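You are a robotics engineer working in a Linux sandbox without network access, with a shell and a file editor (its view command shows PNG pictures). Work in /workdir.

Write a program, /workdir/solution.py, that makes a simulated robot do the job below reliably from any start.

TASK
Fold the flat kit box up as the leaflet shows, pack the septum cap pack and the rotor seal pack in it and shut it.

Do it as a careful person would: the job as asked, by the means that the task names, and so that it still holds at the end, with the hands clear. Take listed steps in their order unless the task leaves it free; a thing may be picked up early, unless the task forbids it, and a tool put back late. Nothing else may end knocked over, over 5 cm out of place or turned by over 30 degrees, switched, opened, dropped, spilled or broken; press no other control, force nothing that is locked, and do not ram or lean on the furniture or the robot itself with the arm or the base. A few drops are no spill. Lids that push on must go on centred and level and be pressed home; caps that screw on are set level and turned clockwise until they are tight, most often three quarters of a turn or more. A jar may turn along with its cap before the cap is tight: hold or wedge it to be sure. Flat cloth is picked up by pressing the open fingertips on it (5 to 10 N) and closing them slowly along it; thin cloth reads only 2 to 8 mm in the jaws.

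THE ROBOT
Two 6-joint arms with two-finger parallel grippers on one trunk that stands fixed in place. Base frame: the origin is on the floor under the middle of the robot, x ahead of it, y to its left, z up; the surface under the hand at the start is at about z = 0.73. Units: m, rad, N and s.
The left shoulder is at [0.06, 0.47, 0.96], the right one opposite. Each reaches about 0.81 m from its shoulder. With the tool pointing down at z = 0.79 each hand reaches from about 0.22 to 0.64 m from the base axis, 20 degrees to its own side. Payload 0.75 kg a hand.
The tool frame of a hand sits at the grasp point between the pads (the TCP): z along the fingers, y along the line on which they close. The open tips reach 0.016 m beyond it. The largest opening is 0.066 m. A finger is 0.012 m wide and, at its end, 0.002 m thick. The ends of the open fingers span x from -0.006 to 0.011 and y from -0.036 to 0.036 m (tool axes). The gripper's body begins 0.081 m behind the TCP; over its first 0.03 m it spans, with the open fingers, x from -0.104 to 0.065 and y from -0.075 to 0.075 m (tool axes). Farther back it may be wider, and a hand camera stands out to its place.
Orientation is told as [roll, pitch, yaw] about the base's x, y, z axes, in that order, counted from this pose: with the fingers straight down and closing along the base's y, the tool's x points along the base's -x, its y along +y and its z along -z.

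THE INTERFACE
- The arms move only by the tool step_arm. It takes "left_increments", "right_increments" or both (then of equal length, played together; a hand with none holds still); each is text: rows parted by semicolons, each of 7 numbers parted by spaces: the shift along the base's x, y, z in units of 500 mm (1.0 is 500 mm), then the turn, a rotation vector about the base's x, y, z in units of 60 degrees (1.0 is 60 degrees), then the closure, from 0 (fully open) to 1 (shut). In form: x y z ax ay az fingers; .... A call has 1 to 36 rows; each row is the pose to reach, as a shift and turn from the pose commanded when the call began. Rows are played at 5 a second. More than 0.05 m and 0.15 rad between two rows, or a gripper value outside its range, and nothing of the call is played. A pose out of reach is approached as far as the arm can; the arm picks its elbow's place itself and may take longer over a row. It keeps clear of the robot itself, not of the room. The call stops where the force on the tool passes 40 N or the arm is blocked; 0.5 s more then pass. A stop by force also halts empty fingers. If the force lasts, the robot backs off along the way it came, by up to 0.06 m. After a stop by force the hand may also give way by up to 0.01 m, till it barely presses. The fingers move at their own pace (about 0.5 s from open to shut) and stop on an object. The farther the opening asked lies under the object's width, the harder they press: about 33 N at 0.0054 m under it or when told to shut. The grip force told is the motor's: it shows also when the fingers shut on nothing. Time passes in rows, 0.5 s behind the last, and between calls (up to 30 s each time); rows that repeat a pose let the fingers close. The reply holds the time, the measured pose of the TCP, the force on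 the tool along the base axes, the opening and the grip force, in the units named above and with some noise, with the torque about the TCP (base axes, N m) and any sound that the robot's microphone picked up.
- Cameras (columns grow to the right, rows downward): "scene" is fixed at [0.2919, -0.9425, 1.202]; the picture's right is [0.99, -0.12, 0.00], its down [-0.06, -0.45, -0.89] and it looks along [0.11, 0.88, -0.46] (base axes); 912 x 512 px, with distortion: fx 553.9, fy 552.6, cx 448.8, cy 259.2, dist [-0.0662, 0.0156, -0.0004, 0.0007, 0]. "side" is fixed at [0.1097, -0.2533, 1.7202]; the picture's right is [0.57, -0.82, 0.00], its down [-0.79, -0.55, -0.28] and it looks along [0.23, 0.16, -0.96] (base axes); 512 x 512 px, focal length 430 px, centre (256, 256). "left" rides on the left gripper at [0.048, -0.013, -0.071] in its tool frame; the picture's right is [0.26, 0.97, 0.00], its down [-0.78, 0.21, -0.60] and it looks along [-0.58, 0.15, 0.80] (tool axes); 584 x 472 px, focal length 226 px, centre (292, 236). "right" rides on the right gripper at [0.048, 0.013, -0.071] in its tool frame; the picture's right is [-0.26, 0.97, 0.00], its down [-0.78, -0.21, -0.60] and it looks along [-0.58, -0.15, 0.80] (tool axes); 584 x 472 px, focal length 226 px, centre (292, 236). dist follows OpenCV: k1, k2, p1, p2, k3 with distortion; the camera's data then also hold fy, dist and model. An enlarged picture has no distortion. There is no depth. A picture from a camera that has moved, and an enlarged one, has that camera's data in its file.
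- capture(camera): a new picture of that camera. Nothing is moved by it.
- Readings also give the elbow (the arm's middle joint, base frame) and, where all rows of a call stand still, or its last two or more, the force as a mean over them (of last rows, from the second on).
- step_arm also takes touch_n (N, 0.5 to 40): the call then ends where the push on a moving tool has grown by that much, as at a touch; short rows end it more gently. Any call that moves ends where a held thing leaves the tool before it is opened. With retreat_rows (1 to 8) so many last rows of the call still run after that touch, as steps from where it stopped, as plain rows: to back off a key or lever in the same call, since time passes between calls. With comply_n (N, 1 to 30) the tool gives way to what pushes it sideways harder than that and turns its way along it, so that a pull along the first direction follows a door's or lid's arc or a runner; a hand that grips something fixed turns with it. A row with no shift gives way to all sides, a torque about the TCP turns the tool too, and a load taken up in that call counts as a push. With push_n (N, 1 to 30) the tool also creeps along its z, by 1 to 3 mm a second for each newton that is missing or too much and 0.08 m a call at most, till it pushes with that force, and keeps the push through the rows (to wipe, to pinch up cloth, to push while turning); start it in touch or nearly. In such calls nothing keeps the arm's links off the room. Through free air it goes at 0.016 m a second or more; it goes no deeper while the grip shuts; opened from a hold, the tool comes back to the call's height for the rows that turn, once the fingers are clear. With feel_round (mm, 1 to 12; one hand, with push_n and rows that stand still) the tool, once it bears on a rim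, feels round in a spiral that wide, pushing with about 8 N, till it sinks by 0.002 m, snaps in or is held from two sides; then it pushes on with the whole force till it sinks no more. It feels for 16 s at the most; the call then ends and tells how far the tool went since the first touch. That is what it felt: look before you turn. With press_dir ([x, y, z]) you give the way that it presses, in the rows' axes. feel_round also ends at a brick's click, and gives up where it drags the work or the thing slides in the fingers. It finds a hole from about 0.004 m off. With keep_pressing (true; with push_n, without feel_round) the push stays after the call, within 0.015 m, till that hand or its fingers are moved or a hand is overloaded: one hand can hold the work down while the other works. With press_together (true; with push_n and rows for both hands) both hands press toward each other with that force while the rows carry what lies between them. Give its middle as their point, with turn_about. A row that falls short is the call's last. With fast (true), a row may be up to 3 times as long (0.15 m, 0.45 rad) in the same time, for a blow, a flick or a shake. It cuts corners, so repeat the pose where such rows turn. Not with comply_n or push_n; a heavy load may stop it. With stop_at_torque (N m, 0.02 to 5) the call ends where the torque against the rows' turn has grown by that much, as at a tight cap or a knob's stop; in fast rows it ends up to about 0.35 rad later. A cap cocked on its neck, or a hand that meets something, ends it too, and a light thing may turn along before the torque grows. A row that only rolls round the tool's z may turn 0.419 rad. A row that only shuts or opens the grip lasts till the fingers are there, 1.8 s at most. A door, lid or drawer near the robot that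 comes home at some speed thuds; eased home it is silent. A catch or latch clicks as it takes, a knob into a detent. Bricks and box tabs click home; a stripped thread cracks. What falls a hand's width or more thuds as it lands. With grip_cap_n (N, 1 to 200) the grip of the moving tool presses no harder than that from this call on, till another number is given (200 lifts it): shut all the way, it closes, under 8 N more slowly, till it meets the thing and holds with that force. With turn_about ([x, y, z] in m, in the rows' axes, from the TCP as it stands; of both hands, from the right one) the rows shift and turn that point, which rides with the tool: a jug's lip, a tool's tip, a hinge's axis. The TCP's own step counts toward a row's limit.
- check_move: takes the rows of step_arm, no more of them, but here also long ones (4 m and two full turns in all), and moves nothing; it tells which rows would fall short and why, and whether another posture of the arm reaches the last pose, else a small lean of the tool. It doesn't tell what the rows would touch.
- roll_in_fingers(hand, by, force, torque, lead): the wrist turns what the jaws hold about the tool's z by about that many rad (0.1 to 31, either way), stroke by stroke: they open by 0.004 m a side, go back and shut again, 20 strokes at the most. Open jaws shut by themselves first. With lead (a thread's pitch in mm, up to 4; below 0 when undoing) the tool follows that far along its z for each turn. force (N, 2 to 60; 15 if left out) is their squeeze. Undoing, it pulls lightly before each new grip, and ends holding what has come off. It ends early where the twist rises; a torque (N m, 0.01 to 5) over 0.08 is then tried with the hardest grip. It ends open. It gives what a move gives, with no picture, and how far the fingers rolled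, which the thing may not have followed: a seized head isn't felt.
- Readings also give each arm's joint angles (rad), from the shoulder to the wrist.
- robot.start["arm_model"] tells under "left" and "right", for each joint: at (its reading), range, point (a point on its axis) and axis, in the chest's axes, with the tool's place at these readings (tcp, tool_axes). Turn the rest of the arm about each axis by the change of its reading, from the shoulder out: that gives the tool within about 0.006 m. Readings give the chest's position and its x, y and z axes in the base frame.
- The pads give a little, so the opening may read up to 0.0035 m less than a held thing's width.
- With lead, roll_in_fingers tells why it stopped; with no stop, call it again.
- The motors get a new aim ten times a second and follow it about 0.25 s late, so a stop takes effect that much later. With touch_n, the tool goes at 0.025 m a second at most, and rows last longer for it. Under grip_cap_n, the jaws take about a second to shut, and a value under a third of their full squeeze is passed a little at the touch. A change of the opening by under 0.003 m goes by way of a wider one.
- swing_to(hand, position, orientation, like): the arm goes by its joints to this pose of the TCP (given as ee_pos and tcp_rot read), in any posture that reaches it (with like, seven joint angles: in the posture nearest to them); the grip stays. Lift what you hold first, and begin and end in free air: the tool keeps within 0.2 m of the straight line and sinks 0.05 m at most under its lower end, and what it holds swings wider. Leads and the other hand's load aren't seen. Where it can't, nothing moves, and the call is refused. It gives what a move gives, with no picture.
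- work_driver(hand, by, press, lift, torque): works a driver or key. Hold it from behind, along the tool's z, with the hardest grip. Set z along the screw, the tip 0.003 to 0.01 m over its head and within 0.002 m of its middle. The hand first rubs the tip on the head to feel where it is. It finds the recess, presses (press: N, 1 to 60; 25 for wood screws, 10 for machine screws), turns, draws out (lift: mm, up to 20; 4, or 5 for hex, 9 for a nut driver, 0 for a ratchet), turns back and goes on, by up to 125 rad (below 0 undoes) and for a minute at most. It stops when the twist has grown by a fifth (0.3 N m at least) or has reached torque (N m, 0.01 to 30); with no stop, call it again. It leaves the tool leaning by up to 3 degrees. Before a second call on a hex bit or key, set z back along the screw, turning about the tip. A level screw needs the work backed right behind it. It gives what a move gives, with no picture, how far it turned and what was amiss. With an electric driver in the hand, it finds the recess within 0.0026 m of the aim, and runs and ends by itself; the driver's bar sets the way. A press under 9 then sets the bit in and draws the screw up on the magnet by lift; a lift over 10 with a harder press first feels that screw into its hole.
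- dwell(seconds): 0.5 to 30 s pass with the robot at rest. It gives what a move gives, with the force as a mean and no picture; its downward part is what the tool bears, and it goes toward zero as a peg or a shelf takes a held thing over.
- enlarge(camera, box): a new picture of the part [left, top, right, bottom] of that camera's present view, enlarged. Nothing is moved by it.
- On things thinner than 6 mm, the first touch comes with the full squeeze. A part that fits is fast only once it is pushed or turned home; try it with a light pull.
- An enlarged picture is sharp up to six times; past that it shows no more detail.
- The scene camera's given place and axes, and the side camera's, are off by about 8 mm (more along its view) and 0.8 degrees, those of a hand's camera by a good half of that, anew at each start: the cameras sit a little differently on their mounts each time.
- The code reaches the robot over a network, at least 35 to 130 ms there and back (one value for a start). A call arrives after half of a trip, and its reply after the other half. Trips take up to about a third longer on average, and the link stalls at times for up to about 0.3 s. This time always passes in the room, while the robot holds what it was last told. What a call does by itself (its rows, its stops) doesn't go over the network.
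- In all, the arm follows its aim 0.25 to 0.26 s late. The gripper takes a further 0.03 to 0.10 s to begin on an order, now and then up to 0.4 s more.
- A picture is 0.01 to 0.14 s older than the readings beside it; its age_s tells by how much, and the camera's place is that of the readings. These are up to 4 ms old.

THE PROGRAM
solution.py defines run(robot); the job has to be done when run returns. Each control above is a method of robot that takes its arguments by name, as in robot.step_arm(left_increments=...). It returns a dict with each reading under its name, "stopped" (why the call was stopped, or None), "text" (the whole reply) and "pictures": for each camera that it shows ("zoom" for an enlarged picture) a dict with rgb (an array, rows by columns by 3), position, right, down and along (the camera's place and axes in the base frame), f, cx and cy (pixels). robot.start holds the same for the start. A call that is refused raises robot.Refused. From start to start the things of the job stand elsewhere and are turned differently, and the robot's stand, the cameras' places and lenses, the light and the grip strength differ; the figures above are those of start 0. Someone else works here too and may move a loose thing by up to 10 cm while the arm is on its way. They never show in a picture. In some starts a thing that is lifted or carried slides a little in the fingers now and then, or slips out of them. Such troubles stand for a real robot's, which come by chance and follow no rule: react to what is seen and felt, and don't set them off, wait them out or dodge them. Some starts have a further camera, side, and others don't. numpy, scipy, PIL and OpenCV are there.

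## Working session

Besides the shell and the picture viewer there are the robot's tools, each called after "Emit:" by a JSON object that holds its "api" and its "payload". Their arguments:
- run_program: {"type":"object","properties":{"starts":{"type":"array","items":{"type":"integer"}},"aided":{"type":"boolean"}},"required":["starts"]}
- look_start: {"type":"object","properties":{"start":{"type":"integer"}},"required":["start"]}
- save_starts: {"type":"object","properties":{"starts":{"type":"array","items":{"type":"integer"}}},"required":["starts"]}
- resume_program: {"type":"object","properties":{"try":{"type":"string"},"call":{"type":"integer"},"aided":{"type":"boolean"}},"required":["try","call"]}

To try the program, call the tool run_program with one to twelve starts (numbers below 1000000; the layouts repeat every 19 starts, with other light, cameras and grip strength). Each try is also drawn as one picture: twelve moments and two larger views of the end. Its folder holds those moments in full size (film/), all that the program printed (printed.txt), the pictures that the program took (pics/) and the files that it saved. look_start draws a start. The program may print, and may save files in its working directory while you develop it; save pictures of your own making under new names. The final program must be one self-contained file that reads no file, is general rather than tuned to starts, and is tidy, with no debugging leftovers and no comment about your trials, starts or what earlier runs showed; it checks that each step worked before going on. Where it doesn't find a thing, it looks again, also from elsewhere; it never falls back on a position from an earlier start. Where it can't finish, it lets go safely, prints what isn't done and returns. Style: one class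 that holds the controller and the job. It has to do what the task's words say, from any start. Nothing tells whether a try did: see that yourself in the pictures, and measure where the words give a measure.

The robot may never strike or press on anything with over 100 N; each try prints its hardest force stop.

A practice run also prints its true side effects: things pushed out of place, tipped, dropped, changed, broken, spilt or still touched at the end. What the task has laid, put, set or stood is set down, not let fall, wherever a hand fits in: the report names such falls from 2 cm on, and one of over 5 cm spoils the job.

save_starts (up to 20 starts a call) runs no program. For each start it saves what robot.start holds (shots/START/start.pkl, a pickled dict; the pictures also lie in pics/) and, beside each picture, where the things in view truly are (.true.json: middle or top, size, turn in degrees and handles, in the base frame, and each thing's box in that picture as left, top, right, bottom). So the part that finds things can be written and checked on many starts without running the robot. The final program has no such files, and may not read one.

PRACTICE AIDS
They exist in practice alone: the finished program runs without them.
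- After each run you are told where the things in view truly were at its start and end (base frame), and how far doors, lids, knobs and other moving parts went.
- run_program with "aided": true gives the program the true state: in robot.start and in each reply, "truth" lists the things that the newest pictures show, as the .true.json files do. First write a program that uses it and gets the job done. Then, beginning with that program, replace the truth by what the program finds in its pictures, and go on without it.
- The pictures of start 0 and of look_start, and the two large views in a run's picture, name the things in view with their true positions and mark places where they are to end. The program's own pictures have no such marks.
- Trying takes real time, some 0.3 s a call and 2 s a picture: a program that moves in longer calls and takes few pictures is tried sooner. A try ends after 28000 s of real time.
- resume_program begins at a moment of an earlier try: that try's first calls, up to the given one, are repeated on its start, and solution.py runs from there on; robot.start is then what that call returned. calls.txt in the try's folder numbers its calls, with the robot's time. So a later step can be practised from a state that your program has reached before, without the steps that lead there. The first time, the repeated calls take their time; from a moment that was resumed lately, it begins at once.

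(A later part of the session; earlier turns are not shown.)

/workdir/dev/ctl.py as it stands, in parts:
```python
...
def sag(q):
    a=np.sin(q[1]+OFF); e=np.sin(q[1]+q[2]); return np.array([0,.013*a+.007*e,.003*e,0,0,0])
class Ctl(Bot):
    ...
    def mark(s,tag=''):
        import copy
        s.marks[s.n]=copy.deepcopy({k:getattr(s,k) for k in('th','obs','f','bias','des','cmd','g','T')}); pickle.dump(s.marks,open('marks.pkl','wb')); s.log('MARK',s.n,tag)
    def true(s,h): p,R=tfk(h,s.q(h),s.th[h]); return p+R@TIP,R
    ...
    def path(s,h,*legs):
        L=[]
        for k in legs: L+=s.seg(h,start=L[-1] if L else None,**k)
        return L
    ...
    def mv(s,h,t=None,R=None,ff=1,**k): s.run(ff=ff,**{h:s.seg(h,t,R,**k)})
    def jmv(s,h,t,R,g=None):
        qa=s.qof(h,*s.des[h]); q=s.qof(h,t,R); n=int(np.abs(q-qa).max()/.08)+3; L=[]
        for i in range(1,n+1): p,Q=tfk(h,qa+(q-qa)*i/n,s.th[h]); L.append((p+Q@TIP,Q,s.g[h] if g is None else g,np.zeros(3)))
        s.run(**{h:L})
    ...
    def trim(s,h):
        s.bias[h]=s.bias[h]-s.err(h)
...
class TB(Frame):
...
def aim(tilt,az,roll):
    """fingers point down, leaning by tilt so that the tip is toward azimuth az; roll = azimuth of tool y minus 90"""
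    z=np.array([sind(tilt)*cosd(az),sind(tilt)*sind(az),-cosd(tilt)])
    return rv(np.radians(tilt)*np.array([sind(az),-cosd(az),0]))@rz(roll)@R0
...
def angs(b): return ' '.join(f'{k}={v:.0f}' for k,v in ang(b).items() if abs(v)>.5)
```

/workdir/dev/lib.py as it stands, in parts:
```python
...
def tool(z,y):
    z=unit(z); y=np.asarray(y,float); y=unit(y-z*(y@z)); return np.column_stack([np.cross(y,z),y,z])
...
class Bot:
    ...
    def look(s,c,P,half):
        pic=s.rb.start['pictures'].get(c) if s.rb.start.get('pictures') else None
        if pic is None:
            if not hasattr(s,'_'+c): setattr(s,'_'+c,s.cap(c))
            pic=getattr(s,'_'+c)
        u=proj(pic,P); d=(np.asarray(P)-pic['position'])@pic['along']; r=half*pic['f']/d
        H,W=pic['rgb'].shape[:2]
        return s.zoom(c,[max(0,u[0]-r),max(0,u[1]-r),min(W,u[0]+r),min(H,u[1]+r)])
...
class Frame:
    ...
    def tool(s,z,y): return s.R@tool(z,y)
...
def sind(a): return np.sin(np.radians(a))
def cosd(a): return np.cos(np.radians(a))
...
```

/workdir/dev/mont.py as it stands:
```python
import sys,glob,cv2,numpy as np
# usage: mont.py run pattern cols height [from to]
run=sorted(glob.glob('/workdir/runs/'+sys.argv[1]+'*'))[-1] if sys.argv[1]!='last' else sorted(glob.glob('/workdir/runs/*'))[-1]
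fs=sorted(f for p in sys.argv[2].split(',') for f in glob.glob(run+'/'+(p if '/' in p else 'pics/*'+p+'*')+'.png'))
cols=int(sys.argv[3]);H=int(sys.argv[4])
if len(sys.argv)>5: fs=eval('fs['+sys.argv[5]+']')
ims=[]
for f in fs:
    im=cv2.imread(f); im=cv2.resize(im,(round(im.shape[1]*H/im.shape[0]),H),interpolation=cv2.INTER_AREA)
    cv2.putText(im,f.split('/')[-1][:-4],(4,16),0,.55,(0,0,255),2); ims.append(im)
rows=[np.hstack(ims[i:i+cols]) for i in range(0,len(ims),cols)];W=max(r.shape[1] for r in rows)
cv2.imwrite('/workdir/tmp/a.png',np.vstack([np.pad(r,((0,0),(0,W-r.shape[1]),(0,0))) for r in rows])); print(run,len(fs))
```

Emit:
{"api": "run_program", "payload": {"starts": [4], "aided": true}}

```text
start 4: the program ran to its end; ended at 65 s after 37 calls; force stops 0; side effects: none; picture: runs/012_start4/film.png
truly, at the start (base frame, m): flat kit box middle [0.373, -0.091, 0.731], turned -164.0 degrees; septum cap pack middle [0.349, 0.176, 0.742], turned -64.0 degrees; flat kit box inside top [0.374, -0.093, 0.733], turned -164.0 degrees; rotor seal pack middle [0.469, 0.15, 0.741], turned 113.0 degrees; flat kit box right side middle [0.272, -0.121, 0.731], turned to -0.0 degrees (shut 90.0, open 0.0); flat kit box front wall middle [0.346, 0.001, 0.731], turned to -0.0 degrees (shut 90.0, open 0.0); flat kit box back wall middle [0.4, -0.183, 0.731], turned to -0.0 degrees (shut 90.0, open 0.0); flat kit box right front ear middle [0.245, -0.027, 0.731], turned to -0.0 degrees (shut 90.0, open 0.0); flat kit box right back ear middle [0.298, -0.212, 0.731], turned to 0.0 degrees (shut 90.0, open 0.0); flat kit box wall top middle [0.339, 0.027, 0.731], turned to -0.0 degrees (shut 90.0, open 0.0); flat kit box left side middle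 [0.475, -0.062, 0.731], turned to -0.0 degrees (shut 90.0, open 0.0); flat kit box inner wall middle [0.331, 0.053, 0.731], turned to 0.0 degrees (shut 90.0, open 0.0); flat kit box left front ear middle [0.447, 0.032, 0.731], turned to -0.0 degrees (shut 90.0, open 0.0); flat kit box left back ear middle [0.501, -0.153, 0.731], turned to 0.0 degrees (shut 90.0, open 0.0); flat kit box lid middle [0.425, -0.27, 0.731], turned to 0.0 degrees (shut 90.0, open 0.0); flat kit box right lid wing middle [0.335, -0.3, 0.731], turned to 0.0 degrees (shut 90.0, open 0.0)
truly, at the end (base frame, m): flat kit box middle [0.373, -0.091, 0.731], turned -164.0 degrees; septum cap pack middle [0.349, 0.176, 0.742], turned -64.0 degrees; flat kit box inside top [0.374, -0.093, 0.733], turned -164.0 degrees; rotor seal pack middle [0.469, 0.15, 0.741], turned 113.0 degrees; flat kit box right lid wing middle [0.335, -0.3, 0.731], turned to 0.0 degrees (shut 90.0, open 0.0); flat kit box right back ear middle [0.298, -0.212, 0.731], turned to 0.0 degrees (shut 90.0, open 0.0); flat kit box lid middle [0.425, -0.27, 0.731], turned to 0.0 degrees (shut 90.0, open 0.0); flat kit box lid flap middle [0.449, -0.353, 0.731], turned to 0.0 degrees (shut 90.0, open 0.0); flat kit box back wall middle [0.4, -0.183, 0.731], turned to -0.0 degrees (shut 90.0, open 0.0); flat kit box right side middle [0.272, -0.121, 0.731], turned to -0.0 degrees (shut 90.0, open 0.0); flat kit box left lid wing middle [0.517, -0.247, 0.731], turned to 0.0 degrees (shut 90.0, open 0.0); flat kit box left back ear middle [0.501, -0.153, 0.731], turned to 0.0 degrees (shut 90.0, open 0.0); flat kit box inner wall middle [0.331, 0.053, 0.731], turned to 0.0 degrees (shut 90.0, open 0.0); flat kit box wall top middle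 [0.339, 0.027, 0.731], turned to -0.0 degrees (shut 90.0, open 0.0); flat kit box left side middle [0.475, -0.062, 0.731], turned to -0.0 degrees (shut 90.0, open 0.0); flat kit box right front ear middle [0.245, -0.027, 0.731], turned to -0.0 degrees (shut 90.0, open 0.0)
truly, parts that move: flat kit box right side turns from 90 (shut) to 0 (open) degrees: -0 at the start, -0 to -0 on the way, -0 at the end; flat kit box front wall turns from 90 (shut) to 0 (open) degrees: -0 at the start, -0 to -0 on the way, -0 at the end; flat kit box back wall turns from 90 (shut) to 0 (open) degrees: -0 at the start, -0 to -0 on the way, -0 at the end; flat kit box right front ear turns from 90 (shut) to 0 (open) degrees: -0 at the start, -0 to -0 on the way, -0 at the end; flat kit box right back ear turns from 90 (shut) to 0 (open) degrees: 0 at the start, 0 to 0 on the way, 0 at the end; flat kit box wall top turns from 90 (shut) to 0 (open) degrees: -0 at the start, -0 to -0 on the way, -0 at the end; flat kit box left side turns from 90 (shut) to 0 (open) degrees: -0 at the start, -0 to -0 on the way, -0 at the end; flat kit box inner wall turns from 90 (shut) to 0 (open) degrees: 0 at the start, 0 to 0 on the way, 0 at the end
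```

```bash
cd /workdir; cut -c1-150 $(ls -d runs/* | tail -1)/log.txt; tail -1 $(ls -d runs/* | tail -1)/calls.txt
```

```text
obs right 233 [-0.2  0.6  7.4] [ 0.3 -0.  -1.9] qerr [ 2.  4. -1.  4.  6.  3.]
obs right 183 [-3.5  4.1  1.2] [ 0.2 -0.4  0.2] qerr [ 2.  6.  4. -2.  2. -3.]
obs right 142 [ 2.9 -2.1  0.1] [-0.4 -0.2 -0. ] qerr [ 1.  7. -5. -5.  5.  4.]
obs right 167 [ 1.2 -1.8 -0.8] [ 0.2 -0.2 -0.2] qerr [-2.  8. -6. -2.  6. -2.]
obs right 224 [0.3 0.8 0.8] [-0.1  0.2  0.2] qerr [-0.  1.  7.  3.  2.  4.]
obs right 150 [-1.6  1.   0.3] [-0.2 -0.2 -0.3] qerr [-0.  3.  1. -6.  6.  4.]
obs right 160 [ 0.5 -0.1 -0.1] [ 0.1 -0.1  0.1] qerr [ 0.  7.  4.  5. -5. -5.]
obs right 120 [-1.3  0.1 -0.1] [-0.1 -0.5 -0.4] qerr [  6.   7.  -7.  12.   5. -19.]
[  3.   0.  -0. -14. -13.  41.  -1.  -0.  -8.   1.   1.   1.  -3.   1.   0.   1.   4.]
obs left 155 [-1.7  2.6  1.2] [2.7 0.  1.6] qerr [ 3. 12. -6. -1.  2. -3.]
obs left 251 [ 1.3  6.2 -0.7] [-0.1 -0.2 -0. ] qerr [-0.  1.  4.  3.  3. -4.]
obs left 235 [-1.6 -0.5 -1.3] [ 0.6  0.4 -0.3] qerr [ 1. 14.  4. -9. -0.  6.]
obs left 271 [ 2.2  1.  -1.2] [ 0.5 -0.3  0.2] qerr [-1.  5. -3. -5.  4.  1.]
obs left 177 [-0.3 -0.4 -0.1] [ 0.2 -0.  -0. ] qerr [-3. 12.  4. -1.  3. -3.]
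obs left 154 [-0.4 -0.9  0.3] [ 0.2 -0.2  0. ] qerr [ -2.   7.   8.   7.  -4. -11.]
obs left 234 [0.2 0.3 0.2] [-0.1  0.1  0.2] qerr [ 2.  6. -7.  2.  5. -2.]
obs left 202 [-0.6  0.4  0.1] [-0.  -0.1 -0.1] qerr [ 0. 13.  2.  6.  1. -8.]
[ 13.  -3.   2. -39.  36.  52.   6.  -3.  -2.  -1.  -1.  -1.   7.  -1.   1.   3.   3.]
MARK 37 
37 64.8 s step_arm
```

```bash
cd /workdir; sed -i 's/.013\*a+.007\*e,.003\*e/.018*a+.009*e,.003*e/' dev/ctl.py; cat >> dev/ctl.py <<'EOF'
def corner(R,g,side):
    """offset from the tip middle to the lowest corner of the finger on the given side (world direction)"""
    sy=np.sign(R[:,1]@side); c=[R@[x,sy*.033*(1-g),0] for x in(-.006,.006)]
    return min(c,key=lambda v:v[2])
EOF
cat > solution.py <<'EOF'
import sys; sys.path.insert(0,'/workdir/dev')
from ctl import *
def run(robot):
    b=Ctl(robot,('012_start4',37)); b.cap('side'); B=TB(b)
    def st(h,tag='',c=0): b.log(b.n,tag,h[0],B.inv(b.true(h)[0]+c).round(1),'des',B.inv(b.des[h][0]+c).round(1),'F',b.F(h),angs(b),B.inv(np.array(b.T['flat kit box']['centre'])).round()[:2])
    RL=aim(30,-65,0); b.jmv('left',B.p(0,40,40),RL); b.mv('left',B.p(0,40,3),v=.05); st('left'); b.mv('left',F=[0,0,-20]); st('left')
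    R=B.tool([-sind(10),sind(28),-cosd(28)],[1,0,0]); c=corner(R,0,B.d(1,0,0))
    b.jmv('right',B.p(134,-45,40)-c,R,g=0); b.mv('right',B.p(134,-45,8)-c,v=.05); st('right','',c); b.trim('right')
    b.mv('right',B.p(133,-45,0)-c,v=.03,F=[0,0,-2]); st('right','down',c); b.look('scene',B.p(110,-45,15),.05)
    b.mv('right',B.p(129,-45,0)-c,v=.03,F=B.d(-4,0,0)); st('right','push',c); b.look('scene',B.p(110,-45,15),.05)
    for a in (5,10,15,20,30,45):
        b.mv('right',B.p(81.5+48*cosd(a),-45,48*sind(a)-a*.1)-c,v=.03); st('right',a,c)
        if a%15==0: b.look('scene',B.p(110,-45,15),.05)
    b.mark()
    b.mv('right',B.p(150,-45,40)-c,v=.05,F=[0,0,0]); st('right','off',c);b.look('scene',B.p(110,-45,15),.05)
    b.mark()
EOF
```

```text
(no output)
```

Emit:
{"api": "resume_program", "payload": {"try": "012_start4", "call": 37, "aided": true}}

```text
start 4: the program ran to its end; ended at 84 s after 22 calls; force stops 0; side effects: kit box is still touched; picture: runs/013_start4/film.png
truly, at the start (base frame, m): flat kit box middle [0.373, -0.091, 0.731], turned -164.0 degrees; septum cap pack middle [0.349, 0.176, 0.742], turned -64.0 degrees; flat kit box inside top [0.374, -0.093, 0.733], turned -164.0 degrees; rotor seal pack middle [0.469, 0.15, 0.741], turned 113.0 degrees; flat kit box right side middle [0.272, -0.121, 0.731], turned to -0.0 degrees (shut 90.0, open 0.0); flat kit box front wall middle [0.346, 0.001, 0.731], turned to -0.0 degrees (shut 90.0, open 0.0); flat kit box back wall middle [0.4, -0.183, 0.731], turned to -0.0 degrees (shut 90.0, open 0.0); flat kit box right front ear middle [0.245, -0.027, 0.731], turned to -0.0 degrees (shut 90.0, open 0.0); flat kit box right back ear middle [0.298, -0.212, 0.731], turned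 to 0.0 degrees (shut 90.0, open 0.0); flat kit box wall top middle [0.339, 0.027, 0.731], turned to -0.0 degrees (shut 90.0, open 0.0); flat kit box left side middle [0.475, -0.062, 0.731], turned to -0.0 degrees (shut 90.0, open 0.0); flat kit box inner wall middle [0.331, 0.053, 0.731], turned to 0.0 degrees (shut 90.0, open 0.0); flat kit box left front ear middle [0.447, 0.032, 0.731], turned to -0.0 degrees (shut 90.0, open 0.0); flat kit box left back ear middle [0.501, -0.153, 0.731], turned to 0.0 degrees (shut 90.0, open 0.0); flat kit box lid middle [0.425, -0.27, 0.731], turned to 0.0 degrees (shut 90.0, open 0.0); flat kit box right lid wing middle [0.335, -0.3, 0.731], turned to 0.0 degrees (shut 90.0, open 0.0)
truly, at the end (base frame, m): flat kit box middle [0.366, -0.088, 0.731], turned -166.0 degrees; septum cap pack middle [0.349, 0.176, 0.742], turned -64.0 degrees; flat kit box inside top [0.367, -0.09, 0.733], turned -166.0 degrees; rotor seal pack middle [0.469, 0.15, 0.741], turned 113.0 degrees; flat kit box front wall middle [0.344, 0.005, 0.732], turned to 0.2 degrees (shut 90.0, open 0.0); flat kit box left back ear middle [0.491, -0.156, 0.736], turned to 0.2 degrees (shut 90.0, open 0.0); flat kit box wall top middle [0.337, 0.032, 0.732], turned to -0.0 degrees (shut 90.0, open 0.0); flat kit box left side middle [0.469, -0.063, 0.736], turned to 9.9 degrees (shut 90.0, open 0.0); flat kit box inner wall middle [0.331, 0.058, 0.732], turned to -0.0 degrees (shut 90.0, open 0.0); flat kit box right side middle [0.264, -0.113, 0.731], turned to 0.1 degrees (shut 90.0, open 0.0); flat kit box right front ear middle [0.241, -0.018, 0.732], turned to 0.0 degrees (shut 90.0, open 0.0); flat kit box left front ear middle [0.445, 0.032, 0.736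], turned to 0.0 degrees (shut 90.0, open 0.0); flat kit box back wall middle [0.389, -0.181, 0.731], turned to 0.0 degrees (shut 90.0, open 0.0); flat kit box left lid wing middle [0.503, -0.249, 0.732], turned to 0.3 degrees (shut 90.0, open 0.0); flat kit box right back ear middle [0.286, -0.205, 0.732], turned to 0.3 degrees (shut 90.0, open 0.0); flat kit box lid middle [0.41, -0.269, 0.732], turned to -0.0 degrees (shut 90.0, open 0.0)
truly, parts that move: flat kit box right side turns from 90 (shut) to 0 (open) degrees: -0 at the start, -0 to 0.1 on the way, 0.1 at the end; flat kit box front wall turns from 90 (shut) to 0 (open) degrees: -0 at the start, -0 to 0.2 on the way, 0.2 at the end; flat kit box back wall turns from 90 (shut) to 0 (open) degrees: -0 at the start, -0 to 0.1 on the way, 0 at the end; flat kit box right front ear turns from 90 (shut) to 0 (open) degrees: -0 at the start, -0 to -0 on the way, 0 at the end; flat kit box right back ear turns from 90 (shut) to 0 (open) degrees: 0 at the start, 0 to 0.3 on the way, 0.3 at the end; flat kit box wall top turns from 90 (shut) to 0 (open) degrees: -0 at the start, -0 to -0 on the way, -0 at the end; flat kit box left side turns from 90 (shut) to 0 (open) degrees: -0 at the start, -0 to 31.9 on the way, 9.9 at the end; flat kit box inner wall turns from 90 (shut) to 0 (open) degrees: 0 at the start, 0 to 0 on the way, -0 at the end
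```

```bash
cd /workdir; python3 dev/mont.py last zoom 3 250; cut -c1-150 $(ls -d runs/* | tail -1)/log.txt; tail -1 $(ls -d runs/* | tail -1)/calls.txt
```

```text
/workdir/runs/013_start4 6
40  l [-0.9 39.6  5.8] des [ 0. 40.  3.] F [-7.  10.4  7.5]  [-0. -1.]
41  l [-2.2 43.6  3.5] des [ 0. 40.  3.] F [ 12.8 -20.   21.1]  [-0.  2.]
43  r [136.1 -46.6  12.3] des [134. -45.   8.] F [-11.4  -6.    4.1]  [-1.  4.]
44 down r [132.  -47.6  -1.6] des [133. -45.   0.] F [ 4.8  0.8 10.9]  [-1.  4.]
47 push r [127.8 -47.1  -0.9] des [129. -45.   0.] F [22.8  8.6 -1. ]  [-1.  4.]
49 5 r [126.8 -47.1  -0.7] des [129.3 -45.    3.7] F [ 9.1  2.5 -4.4]  [-2.  5.]
50 10 r [125.5 -48.2   0.9] des [128.8 -45.    7.3] F [24.5 11.5 -8.3] side+=2 [-3.  5.]
51 15 r [124.8 -48.7   3.9] des [127.9 -45.   10.9] F [23.8 10.7 -9.2] side+=5 [-3.  5.]
53 20 r [123.5 -49.2   5.6] des [126.6 -45.   14.4] F [24.  10.4 -9. ] side+=8 [-4.  5.]
54 30 r [120.3 -50.1  11.6] des [123.1 -45.   21. ] F [26.6 11.5 -8.8] side+=16 [-5.  5.]
56 45 r [114.  -50.9  24.2] des [115.4 -45.   29.4] F [25.1  9.1 -5.4] side+=32 [-6.  5.]
MARK 57 
58 off r [146.8 -45.   37.7] des [150. -45.  40.] F [-18.8  -8.9   3.7] side+=10 [-6.  5.]
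MARK 59 
59 84.0 s enlarge
```

View /workdir/tmp/a.png

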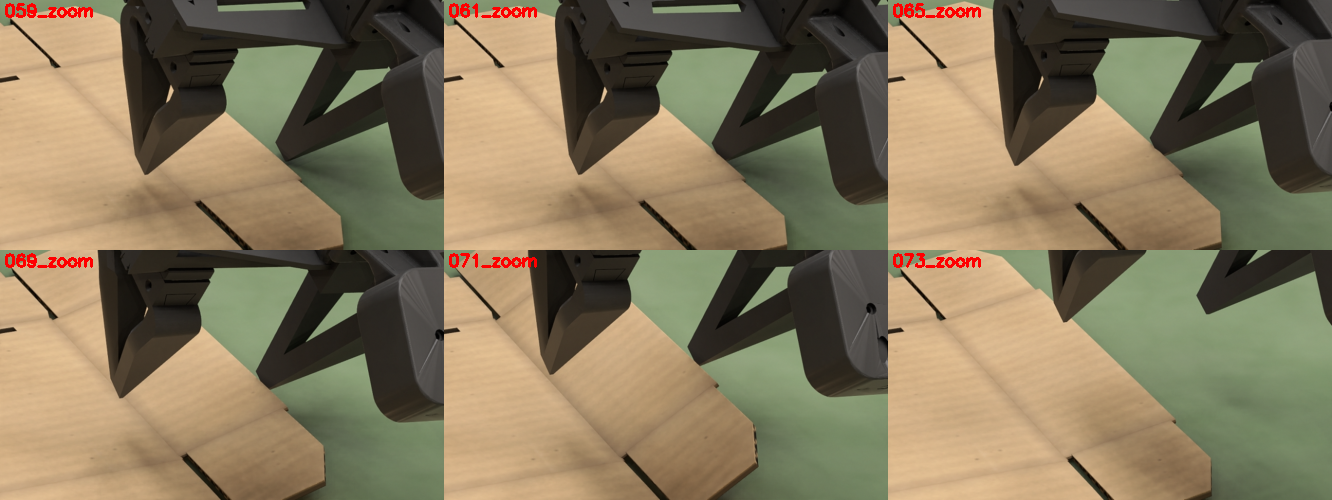

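```bash
cd /workdir; ls; ls dev runs; wc -l dev/*.py
```

```text
dev
pics
runs
shots
solution.py
start0
tmp
dev:
__pycache__
box.py
cal1.py
cal2.py
ctl.py
lib.py
mont.py

runs:
002_start0
003_start0
004_start4
005_start4
006_start15
007_start15
008_start15
009_start15
010_start17
010_start4
011_start4
012_start4
013_start4
   84 dev/box.py
   21 dev/cal1.py
   33 dev/cal2.py
   86 dev/ctl.py
  132 dev/lib.py
   12 dev/mont.py
  368 total
```

```bash
cd /workdir; cat dev/lib.py dev/box.py
```

```text
import numpy as np, pickle, cv2, json
from scipy.spatial.transform import Rotation as Rot
R0=np.diag([-1.,1.,-1.])
def rv(v): return Rot.from_rotvec(np.asarray(v,float)).as_matrix()
def vr(R): return Rot.from_matrix(R).as_rotvec()
def rz(d): return rv([0,0,np.radians(d)])
def rx(d): return rv([np.radians(d),0,0])
def ry(d): return rv([0,np.radians(d),0])
def unit(v): v=np.asarray(v,float); return v/np.linalg.norm(v)
def tool(z,y):
    z=unit(z); y=np.asarray(y,float); y=unit(y-z*(y@z)); return np.column_stack([np.cross(y,z),y,z])
def rpy2R(a): return Rot.from_euler('xyz',a).as_matrix()@R0
def R2rpy(R): return Rot.from_matrix(R@R0).as_euler('xyz')
np.set_printoptions(precision=4,suppress=True,linewidth=200)
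class Bot:
    def __init__(s,robot):
        s.rb=robot; s.r=robot.start; s.hist=[]; s.logf=open('log.txt','a'); s.n=0
        s.cmd={h:s.pose(h) for h in('left','right')}
        s.g={h:(1. if s.r[h+'_gripper_width']<0.005 else 1-s.r[h+'_gripper_width']/0.066) for h in s.cmd}
        s.g={h:float(np.clip(v,0,1)) for h,v in s.g.items()}
        s.T={}; s.upd(s.r)
    def log(s,*a): print(*a,file=s.logf,flush=True)
    def upd(s,r):
        for t in r.get('truth',[]) or []: s.T[t['name'].replace('flat kit box ','')]=t
    def pose(s,h): return np.array(s.r[h+'_ee_pos']),rpy2R(s.r[h+'_tcp_rot'])
    def F(s,h): return np.array(s.r[h+'_contact_force'])
    def q(s,h): return np.array(s.r[h+'_joint angles'])
    def angles(s):
        return ' '.join(f"{''.join(w[0] for w in n.split())}={t['now']:.0f}" for n,t in sorted(s.T.items()) if 'now' in t)+f" box={s.T['flat kit box']['centre']},{s.T['flat kit box']['yaw']},{s.T['flat kit box']['tilt']}"
    def play(s,left=None,right=None,**o):
        P={h:v for h,v in(('left',left),('right',right)) if v}
        n=max(map(len,P.values()))
        P={h:list(v)+[v[-1]]*(n-len(v)) for h,v in P.items()}
        Q={h:[] for h in P}
        for i in range(n):
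            A={h:(Q[h][-1][:2] if i else s.cmd[h]) for h in P}
            m=int(max(max(np.linalg.norm(P[h][i][0]-A[h][0])/.047,np.linalg.norm(vr(P[h][i][1]@A[h][1].T))/.143) for h in P))+1
            for h in P:
                p,R,g=P[h][i]; d=vr(R@A[h][1].T); Q[h]+=[(A[h][0]+(p-A[h][0])*k/m,rv(d*k/m)@A[h][1],g) for k in range(1,m+1)]
        P=Q; n=max(map(len,P.values()))
        for a in range(0,n,36):
            kw={}
            for h,v in P.items():
                p0,Q0=s.cmd[h]
                kw[h+'_increments']=';'.join(' '.join(f'{x:.5f}' for x in[*((p-p0)/.5),*(vr(R@Q0.T)/(np.pi/3)),g]) for p,R,g in v[a:a+36])
            s.r=s.rb.step_arm(**kw,**o); s.upd(s.r); s.n+=1
            for h,v in P.items():
                p,R,g=v[a:a+36][-1]; s.g[h]=g
                s.cmd[h]=s.pose(h) if s.r['stopped'] else (p,R)
            s.hist.append(dict(r={k:v for k,v in s.r.items() if k!='pictures'},cmd=dict(s.cmd)))
            if s.r['stopped']: s.log('  stopped:',s.r['stopped']); break
        return s.r
    def line(s,h,p=None,R=None,g=None,v=0.15,w=0.6,start=None):
        p0,Q0=start or s.cmd[h]
        p=p0 if p is None else np.asarray(p,float); R=Q0 if R is None else R; g=s.g[h] if g is None else g
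        d=vr(R@Q0.T); n=int(max(1,np.ceil(np.linalg.norm(p-p0)/(v*.2)),np.ceil(np.linalg.norm(d)/(w*.2))))
        return [(p0+(p-p0)*k/n,rv(d*k/n)@Q0,g) for k in range(1,n+1)]
    def go(s,h,p=None,R=None,g=None,v=0.15,w=0.6,hold=0,**o):
        L=s.line(h,p,R,g,v,w); return s.play(**{h:L+[L[-1]]*hold},**o)
    def by(s,h,d,**o): return s.go(h,s.cmd[h][0]+np.asarray(d,float),**o)
    def fine(s,h,p,R,n=3,tol=0.001,**o):
        p=np.asarray(p,float); s.go(h,p,R,**o)
        for i in range(n):
            pm,Rm=s.pose(h); e=p-pm; E=R@Rm.T
            if np.linalg.norm(e)<tol and np.linalg.norm(vr(E))<0.015: break
            s.go(h,s.cmd[h][0]+e,E@s.cmd[h][1])
    def cap(s,c):
        r=s.rb.capture(camera=c); s.upd(r); s.n+=1; return r['pictures'][c]
    def zoom(s,c,box):
        r=s.rb.enlarge(camera=c,box=[float(b) for b in box]); s.upd(r); s.n+=1; return r['pictures']['zoom']
    def look(s,c,P,half):
        pic=s.rb.start['pictures'].get(c) if s.rb.start.get('pictures') else None
        if pic is None:
            if not hasattr(s,'_'+c): setattr(s,'_'+c,s.cap(c))
            pic=getattr(s,'_'+c)
        u=proj(pic,P); d=(np.asarray(P)-pic['position'])@pic['along']; r=half*pic['f']/d
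        H,W=pic['rgb'].shape[:2]
        return s.zoom(c,[max(0,u[0]-r),max(0,u[1]-r),min(W,u[0]+r),min(H,u[1]+r)])
    def save(s): pickle.dump(s.hist,open('hist.pkl','wb'))
def proj(pic,P):
    P=np.asarray(P,float)-pic['position']; d=P@pic['along']
    x,y=P@pic['right']/d,P@pic['down']/d
    if pic.get('dist') is not None:
        k1,k2,p1,p2,k3=pic['dist']; r=x*x+y*y; m=1+k1*r+k2*r*r+k3*r**3
        x,y=x*m+2*p1*x*y+p2*(r+2*x*x),y*m+p1*(r+2*y*y)+2*p2*x*y
    return np.stack([pic['cx']+pic['f']*x,pic['cy']+pic.get('fy',pic['f'])*y],-1)
def loadpic(png):
    J={k:(np.array(v) if isinstance(v,list) else v) for k,v in json.load(open(png.replace('.png','.json'))).items()}
    J['rgb']=cv2.imread(png)[...,::-1].copy(); return J
class Frame:
    def __init__(s,b):
        t=b.T['flat kit box']; s.o=np.array([*t['centre'][:2],0.73]); s.R=rz(t['yaw']-180)
    def p(s,x,y,z): return s.o+s.R@np.array([x,y,z])/1000
    def d(s,*v): return s.R@np.array(v,float)
    def inv(s,p): return s.R.T@(p-s.o)*1000
    def tool(s,z,y): return s.R@tool(z,y)
TIP=np.array([0.0025,0,0.016])
def tcp(tip,R): return tip-R@TIP
def tip(b,h): p,R=b.pose(h); return p+R@TIP
def sind(a): return np.sin(np.radians(a))
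def cosd(a): return np.cos(np.radians(a))
SH={'left':np.array([0.06,0.47,0.96]),'right':np.array([0.06,-0.47,0.96])}
SG={'left':-1,'right':1}
LU,LF,LW,OFF=np.hypot(.3,.06),0.3,0.1997,np.arctan2(.06,.3)
QLO=np.array([-3.054,-1.815,0.035,-3.054,-1.8326,-3.054]);QHI=np.array([3.054,1.2217,3.1067,3.054,2.199,3.054])
def Z(a): c,s=np.cos(a),np.sin(a); return np.array([[c,-s,0],[s,c,0],[0,0,1]])
def Y(a): c,s=np.cos(a),np.sin(a); return np.array([[c,0,s],[0,1,0],[-s,0,c]])
def q6(q): return np.delete(np.asarray(q,float),2) if len(q)==7 else np.asarray(q,float)
def fk(h,q,full=False):
    q=q6(q); g=SG[h]; A=Z(g*q[0]); e=SH[h]+A@Y(q[1]+OFF)@[0,0,LU]; Bm=A@Y(q[1]+q[2]); w=e+Bm@[0,0,LF]
    R=Bm@Z(g*q[3])@Y(q[4])@Z(g*q[5])
    return (w+R[:,2]*LW,R,e,w) if full else (w+R[:,2]*LW,R)
def ik(h,p,R,near=None):
    g=SG[h]; w=p-R[:,2]*LW-SH[h]; r=np.hypot(*w[:2]); D=np.linalg.norm(w)
    c=(D*D-LU*LU-LF*LF)/(2*LU*LF)
    if abs(c)>1: return None
    bend=np.arccos(c); up=np.arctan2(r,w[2])-np.arctan2(LF*np.sin(bend),LU+LF*c)
    q1=np.arctan2(w[1],w[0]); q2=up-OFF; q3=bend+OFF
    M=(Z(q1)@Y(q2+q3)).T@R
    q5=np.arccos(np.clip(M[2,2],-1,1)); q4=np.arctan2(M[1,2],M[0,2]); q7=np.arctan2(M[2,1],-M[2,0])
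    return np.array([g*q1,q2,q3,g*q4,q5,g*q7])
def margin(h,p,R):
    q=ik(h,p,R)
    return -1 if q is None else min((q-QLO).min(),(QHI-q).min())
def jac(h,q,off=np.zeros(3)):
    p,R=fk(h,q); p=p+R@off; J=np.zeros((6,6)); q=q6(q)
    for i in range(6):
        d=np.zeros(6); d[i]=1e-5; p2,R2=fk(h,q+d); J[:3,i]=(p2+R2@off-p)/1e-5; J[3:,i]=vr(R2@R.T)/1e-5
    return J
K=np.array([43,265,227,10.4,37,10.4])
def with_force(h,p,R,F):
    q=ik(h,p,R); return fk(h,q+(jac(h,q,TIP)[:3].T@np.asarray(F,float))/K)
from lib import *
from scipy import ndimage
TH=3.0
def sym(h): return h+[(-x,y) for x,y in h[::-1]]
# name: parent, hinge point, outward direction, outline (mm, flat)
PAN={'base':(None,None,None,sym([(81.5,-71.7),(81.5,71.6)]))}
PAN['front']=('base',(0,71.6),(0,1),sym([(81.5,71.6),(83,78),(83,119.8)]))
PAN['top']=('front',(0,119.8),(0,1),sym([(78.5,119.8),(78.5,126.3)]))
PAN['inner']=('top',(0,126.3),(0,1),sym([(78.5,126.3),(76,173),(63,173),(60.5,176),(29,176),(27,173)]))
PAN['back']=('base',(0,-71.7),(0,-1),sym([(81,-119.5),(81,-71.7)]))
PAN['lid']=('back',(0,-119.5),(0,-1),sym([(77,-252.4),(77,-119.5)]))
PAN['flap']=('lid',(0,-252.4),(0,-1),sym([(60,-291),(71.5,-252.4)]))
for n,s in(('+',1),('-',-1)):
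    m=lambda P:[(s*x,y) for x,y in P][::s]
    PAN['side'+n]=('base',(s*81.5,0),(s,0),m([(81.5,-68.2),(129.3,-68.2),(129.3,68.2),(81.5,68.2)]))
    PAN['fear'+n]=('side'+n,(0,68.2),(0,1),m([(84.5,68.2),(127.5,68.2),(127.5,108.5),(118,128),(84.5,128)]))
    PAN['bear'+n]=('side'+n,(0,-68.2),(0,-1),m([(84.5,-123),(117.5,-123),(127.5,-103),(127.5,-68.2),(84.5,-68.2)]))
    PAN['wing'+n]=('lid',(s*76.7,0),(s,0),m([(76.7,-245),(116,-230),(116,-169),(108,-153),(100,-141.5),(91,-132),(83,-126.5),(76.7,-126)]))
TRUE={'front':'front wall','top':'wall top','inner':'inner wall','back':'back wall','lid':'lid','flap':'lid flap'}
for n,w in(('+','left'),('-','right')): TRUE.update({'side'+n:w+' side','fear'+n:w+' front ear','bear'+n:w+' back ear','wing'+n:w+' lid wing'})
def frames(ang):
    T={'base':np.eye(4)}
    for n,(par,p,d,_) in PAN.items():
        if par is None: continue
        M=np.eye(4); R=rv(np.array([d[1],-d[0],0])*np.radians(ang.get(n,0))); o=np.array([*p,TH/2]); M[:3,:3]=R; M[:3,3]=o-R@o; T[n]=T[par]@M
    return T
def truepose(T):
    A=[];Bv=[]
    for n,c in {'flat kit box':(0,0),'back wall':(0,-95.8),'front wall':(0,95.8),'inner wall':(0,150.3),'lid':(0,-186.4),'lid flap':(0,-272.3),'left side':(105.5,0),'right side':(-105.5,0),'left back ear':(105.5,-95.1),'right back ear':(-105.5,-95.1),'left front ear':(105.5,97.5),'right front ear':(-105.5,97.5),'left lid wing':(95,-189.3),'right lid wing':(-95,-189.3)}.items():
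        if n in T: A.append(complex(*c)/1000); Bv.append(complex(*T[n]['centre'][:2]))
    A=np.array(A);Bv=np.array(Bv); r=np.sum((Bv-Bv.mean())*np.conj(A-A.mean())); r/=abs(r); o=Bv.mean()-r*A.mean()
    return np.array([o.real,o.imag,np.angle(r)])
def outline(step=4):
    from matplotlib_free import inside
def inside(poly,P):
    x,y=P[...,0],P[...,1]; c=np.zeros(x.shape,bool)
    for (a,b),(e,f) in zip(poly,poly[1:]+poly[:1]):
        if b!=f: c^=((b>y)!=(f>y))&(x<(e-a)*(y-b)/(f-b)+a)
    return c
def flat_samples(step=4):
    P=[];N=[];ID=[]
    polys=[(n,v[3]) for n,v in PAN.items()]+[('slot',[(26,63),(26,68),(63,68),(63,63)]),('slot',[(-63,63),(-63,68),(-26,68),(-26,63)])]
    for n,poly in polys:
        for k,(a,b) in enumerate(zip(poly,poly[1:]+poly[:1])):
            a=np.array(a,float);b=np.array(b,float);L=np.linalg.norm(b-a);d=(b-a)/L;m=max(1,int(L/step))
            for t in (np.arange(m)+.5)/m:
                p=a+(b-a)*t; nn=np.array([d[1],-d[0]])
                if n=='slot' or not any(inside(v[3],p+nn*1.) for v in PAN.values()): P.append([*p,TH]);N.append([*nn,0]);ID.append((n,k))
    return np.array(P),np.array(N),ID
def classes(rgb):
    f=cv2.GaussianBlur(rgb.astype('f'),(0,0),.7)+4; R,G,Bl=f[...,0],f[...,1],f[...,2]
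    a=np.log(R/G); b=np.log(G/Bl); sg=lambda x:1/(1+np.exp(-np.clip(x,-20,20)))
    green=sg((-a-.05)/.02)*sg((b-.08)/.03)*sg((G-30)/5)
    card=sg((a+.03)/.02)*sg((b-.1)/.03)*sg((R-95)/10)*sg((.55-a)/.03)
    return card,green,f
def moved(pic,x):
    E=rv(x[3:6]); q=dict(pic); q['position']=pic['position']+x[:3]
    for k in('right','down','along'): q[k]=E@pic[k]
    return q
def samp(im,uv): return cv2.remap(im,(uv[...,0]-.5).astype('f'),(uv[...,1]-.5).astype('f'),cv2.INTER_LINEAR,borderMode=cv2.BORDER_CONSTANT,borderValue=0)
FP,FN,FID=flat_samples()
def fitcam(pic,pose,sp=.012,sr=.07):
    card,green,f=classes(pic['rgb']); Rb=Z(pose[2]); o=np.array([pose[0],pose[1],.73])
    P=o+FP@Rb.T/1000; N=FN@Rb.T; x=np.zeros(6); H,W=card.shape; lum=f[...,0]
    prior=np.array([1/sp]*3+[1/sr]*3)
    for Wd in [45,35,25,18,12,8,5,4,3,3]:
        c=moved(pic,x); dep=(P-c['position'])@c['along']; u=proj(c,P)
        T=np.cross(N,[0,0,1]); t=proj(c,P+T*1e-3)-u; n=np.stack([t[:,1],-t[:,0]],1); n/=np.linalg.norm(n,axis=1)[:,None]
        n*=np.sign(np.sum(n*(proj(c,P+N*1e-3)-u),1))[:,None]
        ok=(dep>.03)&(u[:,0]>3)&(u[:,0]<W-3)&(u[:,1]>3)&(u[:,1]<H-3)
        ts=np.arange(-Wd-14,Wd+14.1,.5); uv=u[:,None]+n[:,None]*ts[None,:,None]
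        C=samp(card,uv); G=samp(green,uv); L=samp(lum,uv)
        box=lambda A,a,b:ndimage.uniform_filter1d(A,b-a,axis=1)[:,np.clip(np.arange(len(ts))+(a+b)//2,0,len(ts)-1)]
        gn=np.maximum.reduce([box(G,k,k+4) for k in(2,6,10,14,18)])
        sc=box(C,-8,-2)*(1-box(C,2,5))*gn*np.clip((box(L,-3,-1)-box(L,1,3))/(box(L,-3,-1)+10)*4,0,1)
        gr=(np.roll(L,1,1)-np.roll(L,-1,1)); sc=sc*np.clip(gr,0,None)**.5*np.exp(-.5*(ts/Wd/1.2)**2)*(np.abs(ts)<=Wd)
        k=sc.argmax(1); i=np.arange(len(k)); ok&=sc[i,k]>1
        m=u+n*ts[k][:,None]
        for it in range(3):
            res=lambda x:np.sum((proj(moved(pic,x),P[ok])-m[ok])*n[ok],1)
            r=res(x); J=np.stack([(res(x+d*1e-5)-r)/1e-5 for d in np.eye(6)],1); s=max(.6,Wd/5)
            w=1/(1+(r/s)**2)/s**2/4
            A=J.T@(J*w[:,None])+np.diag(prior**2); x=x-np.linalg.solve(A,J.T@(w*r)+prior**2*x)
    return x,A,dict(u=proj(moved(pic,x),P),ok=ok,r=r,n=n,dep=dep)
```

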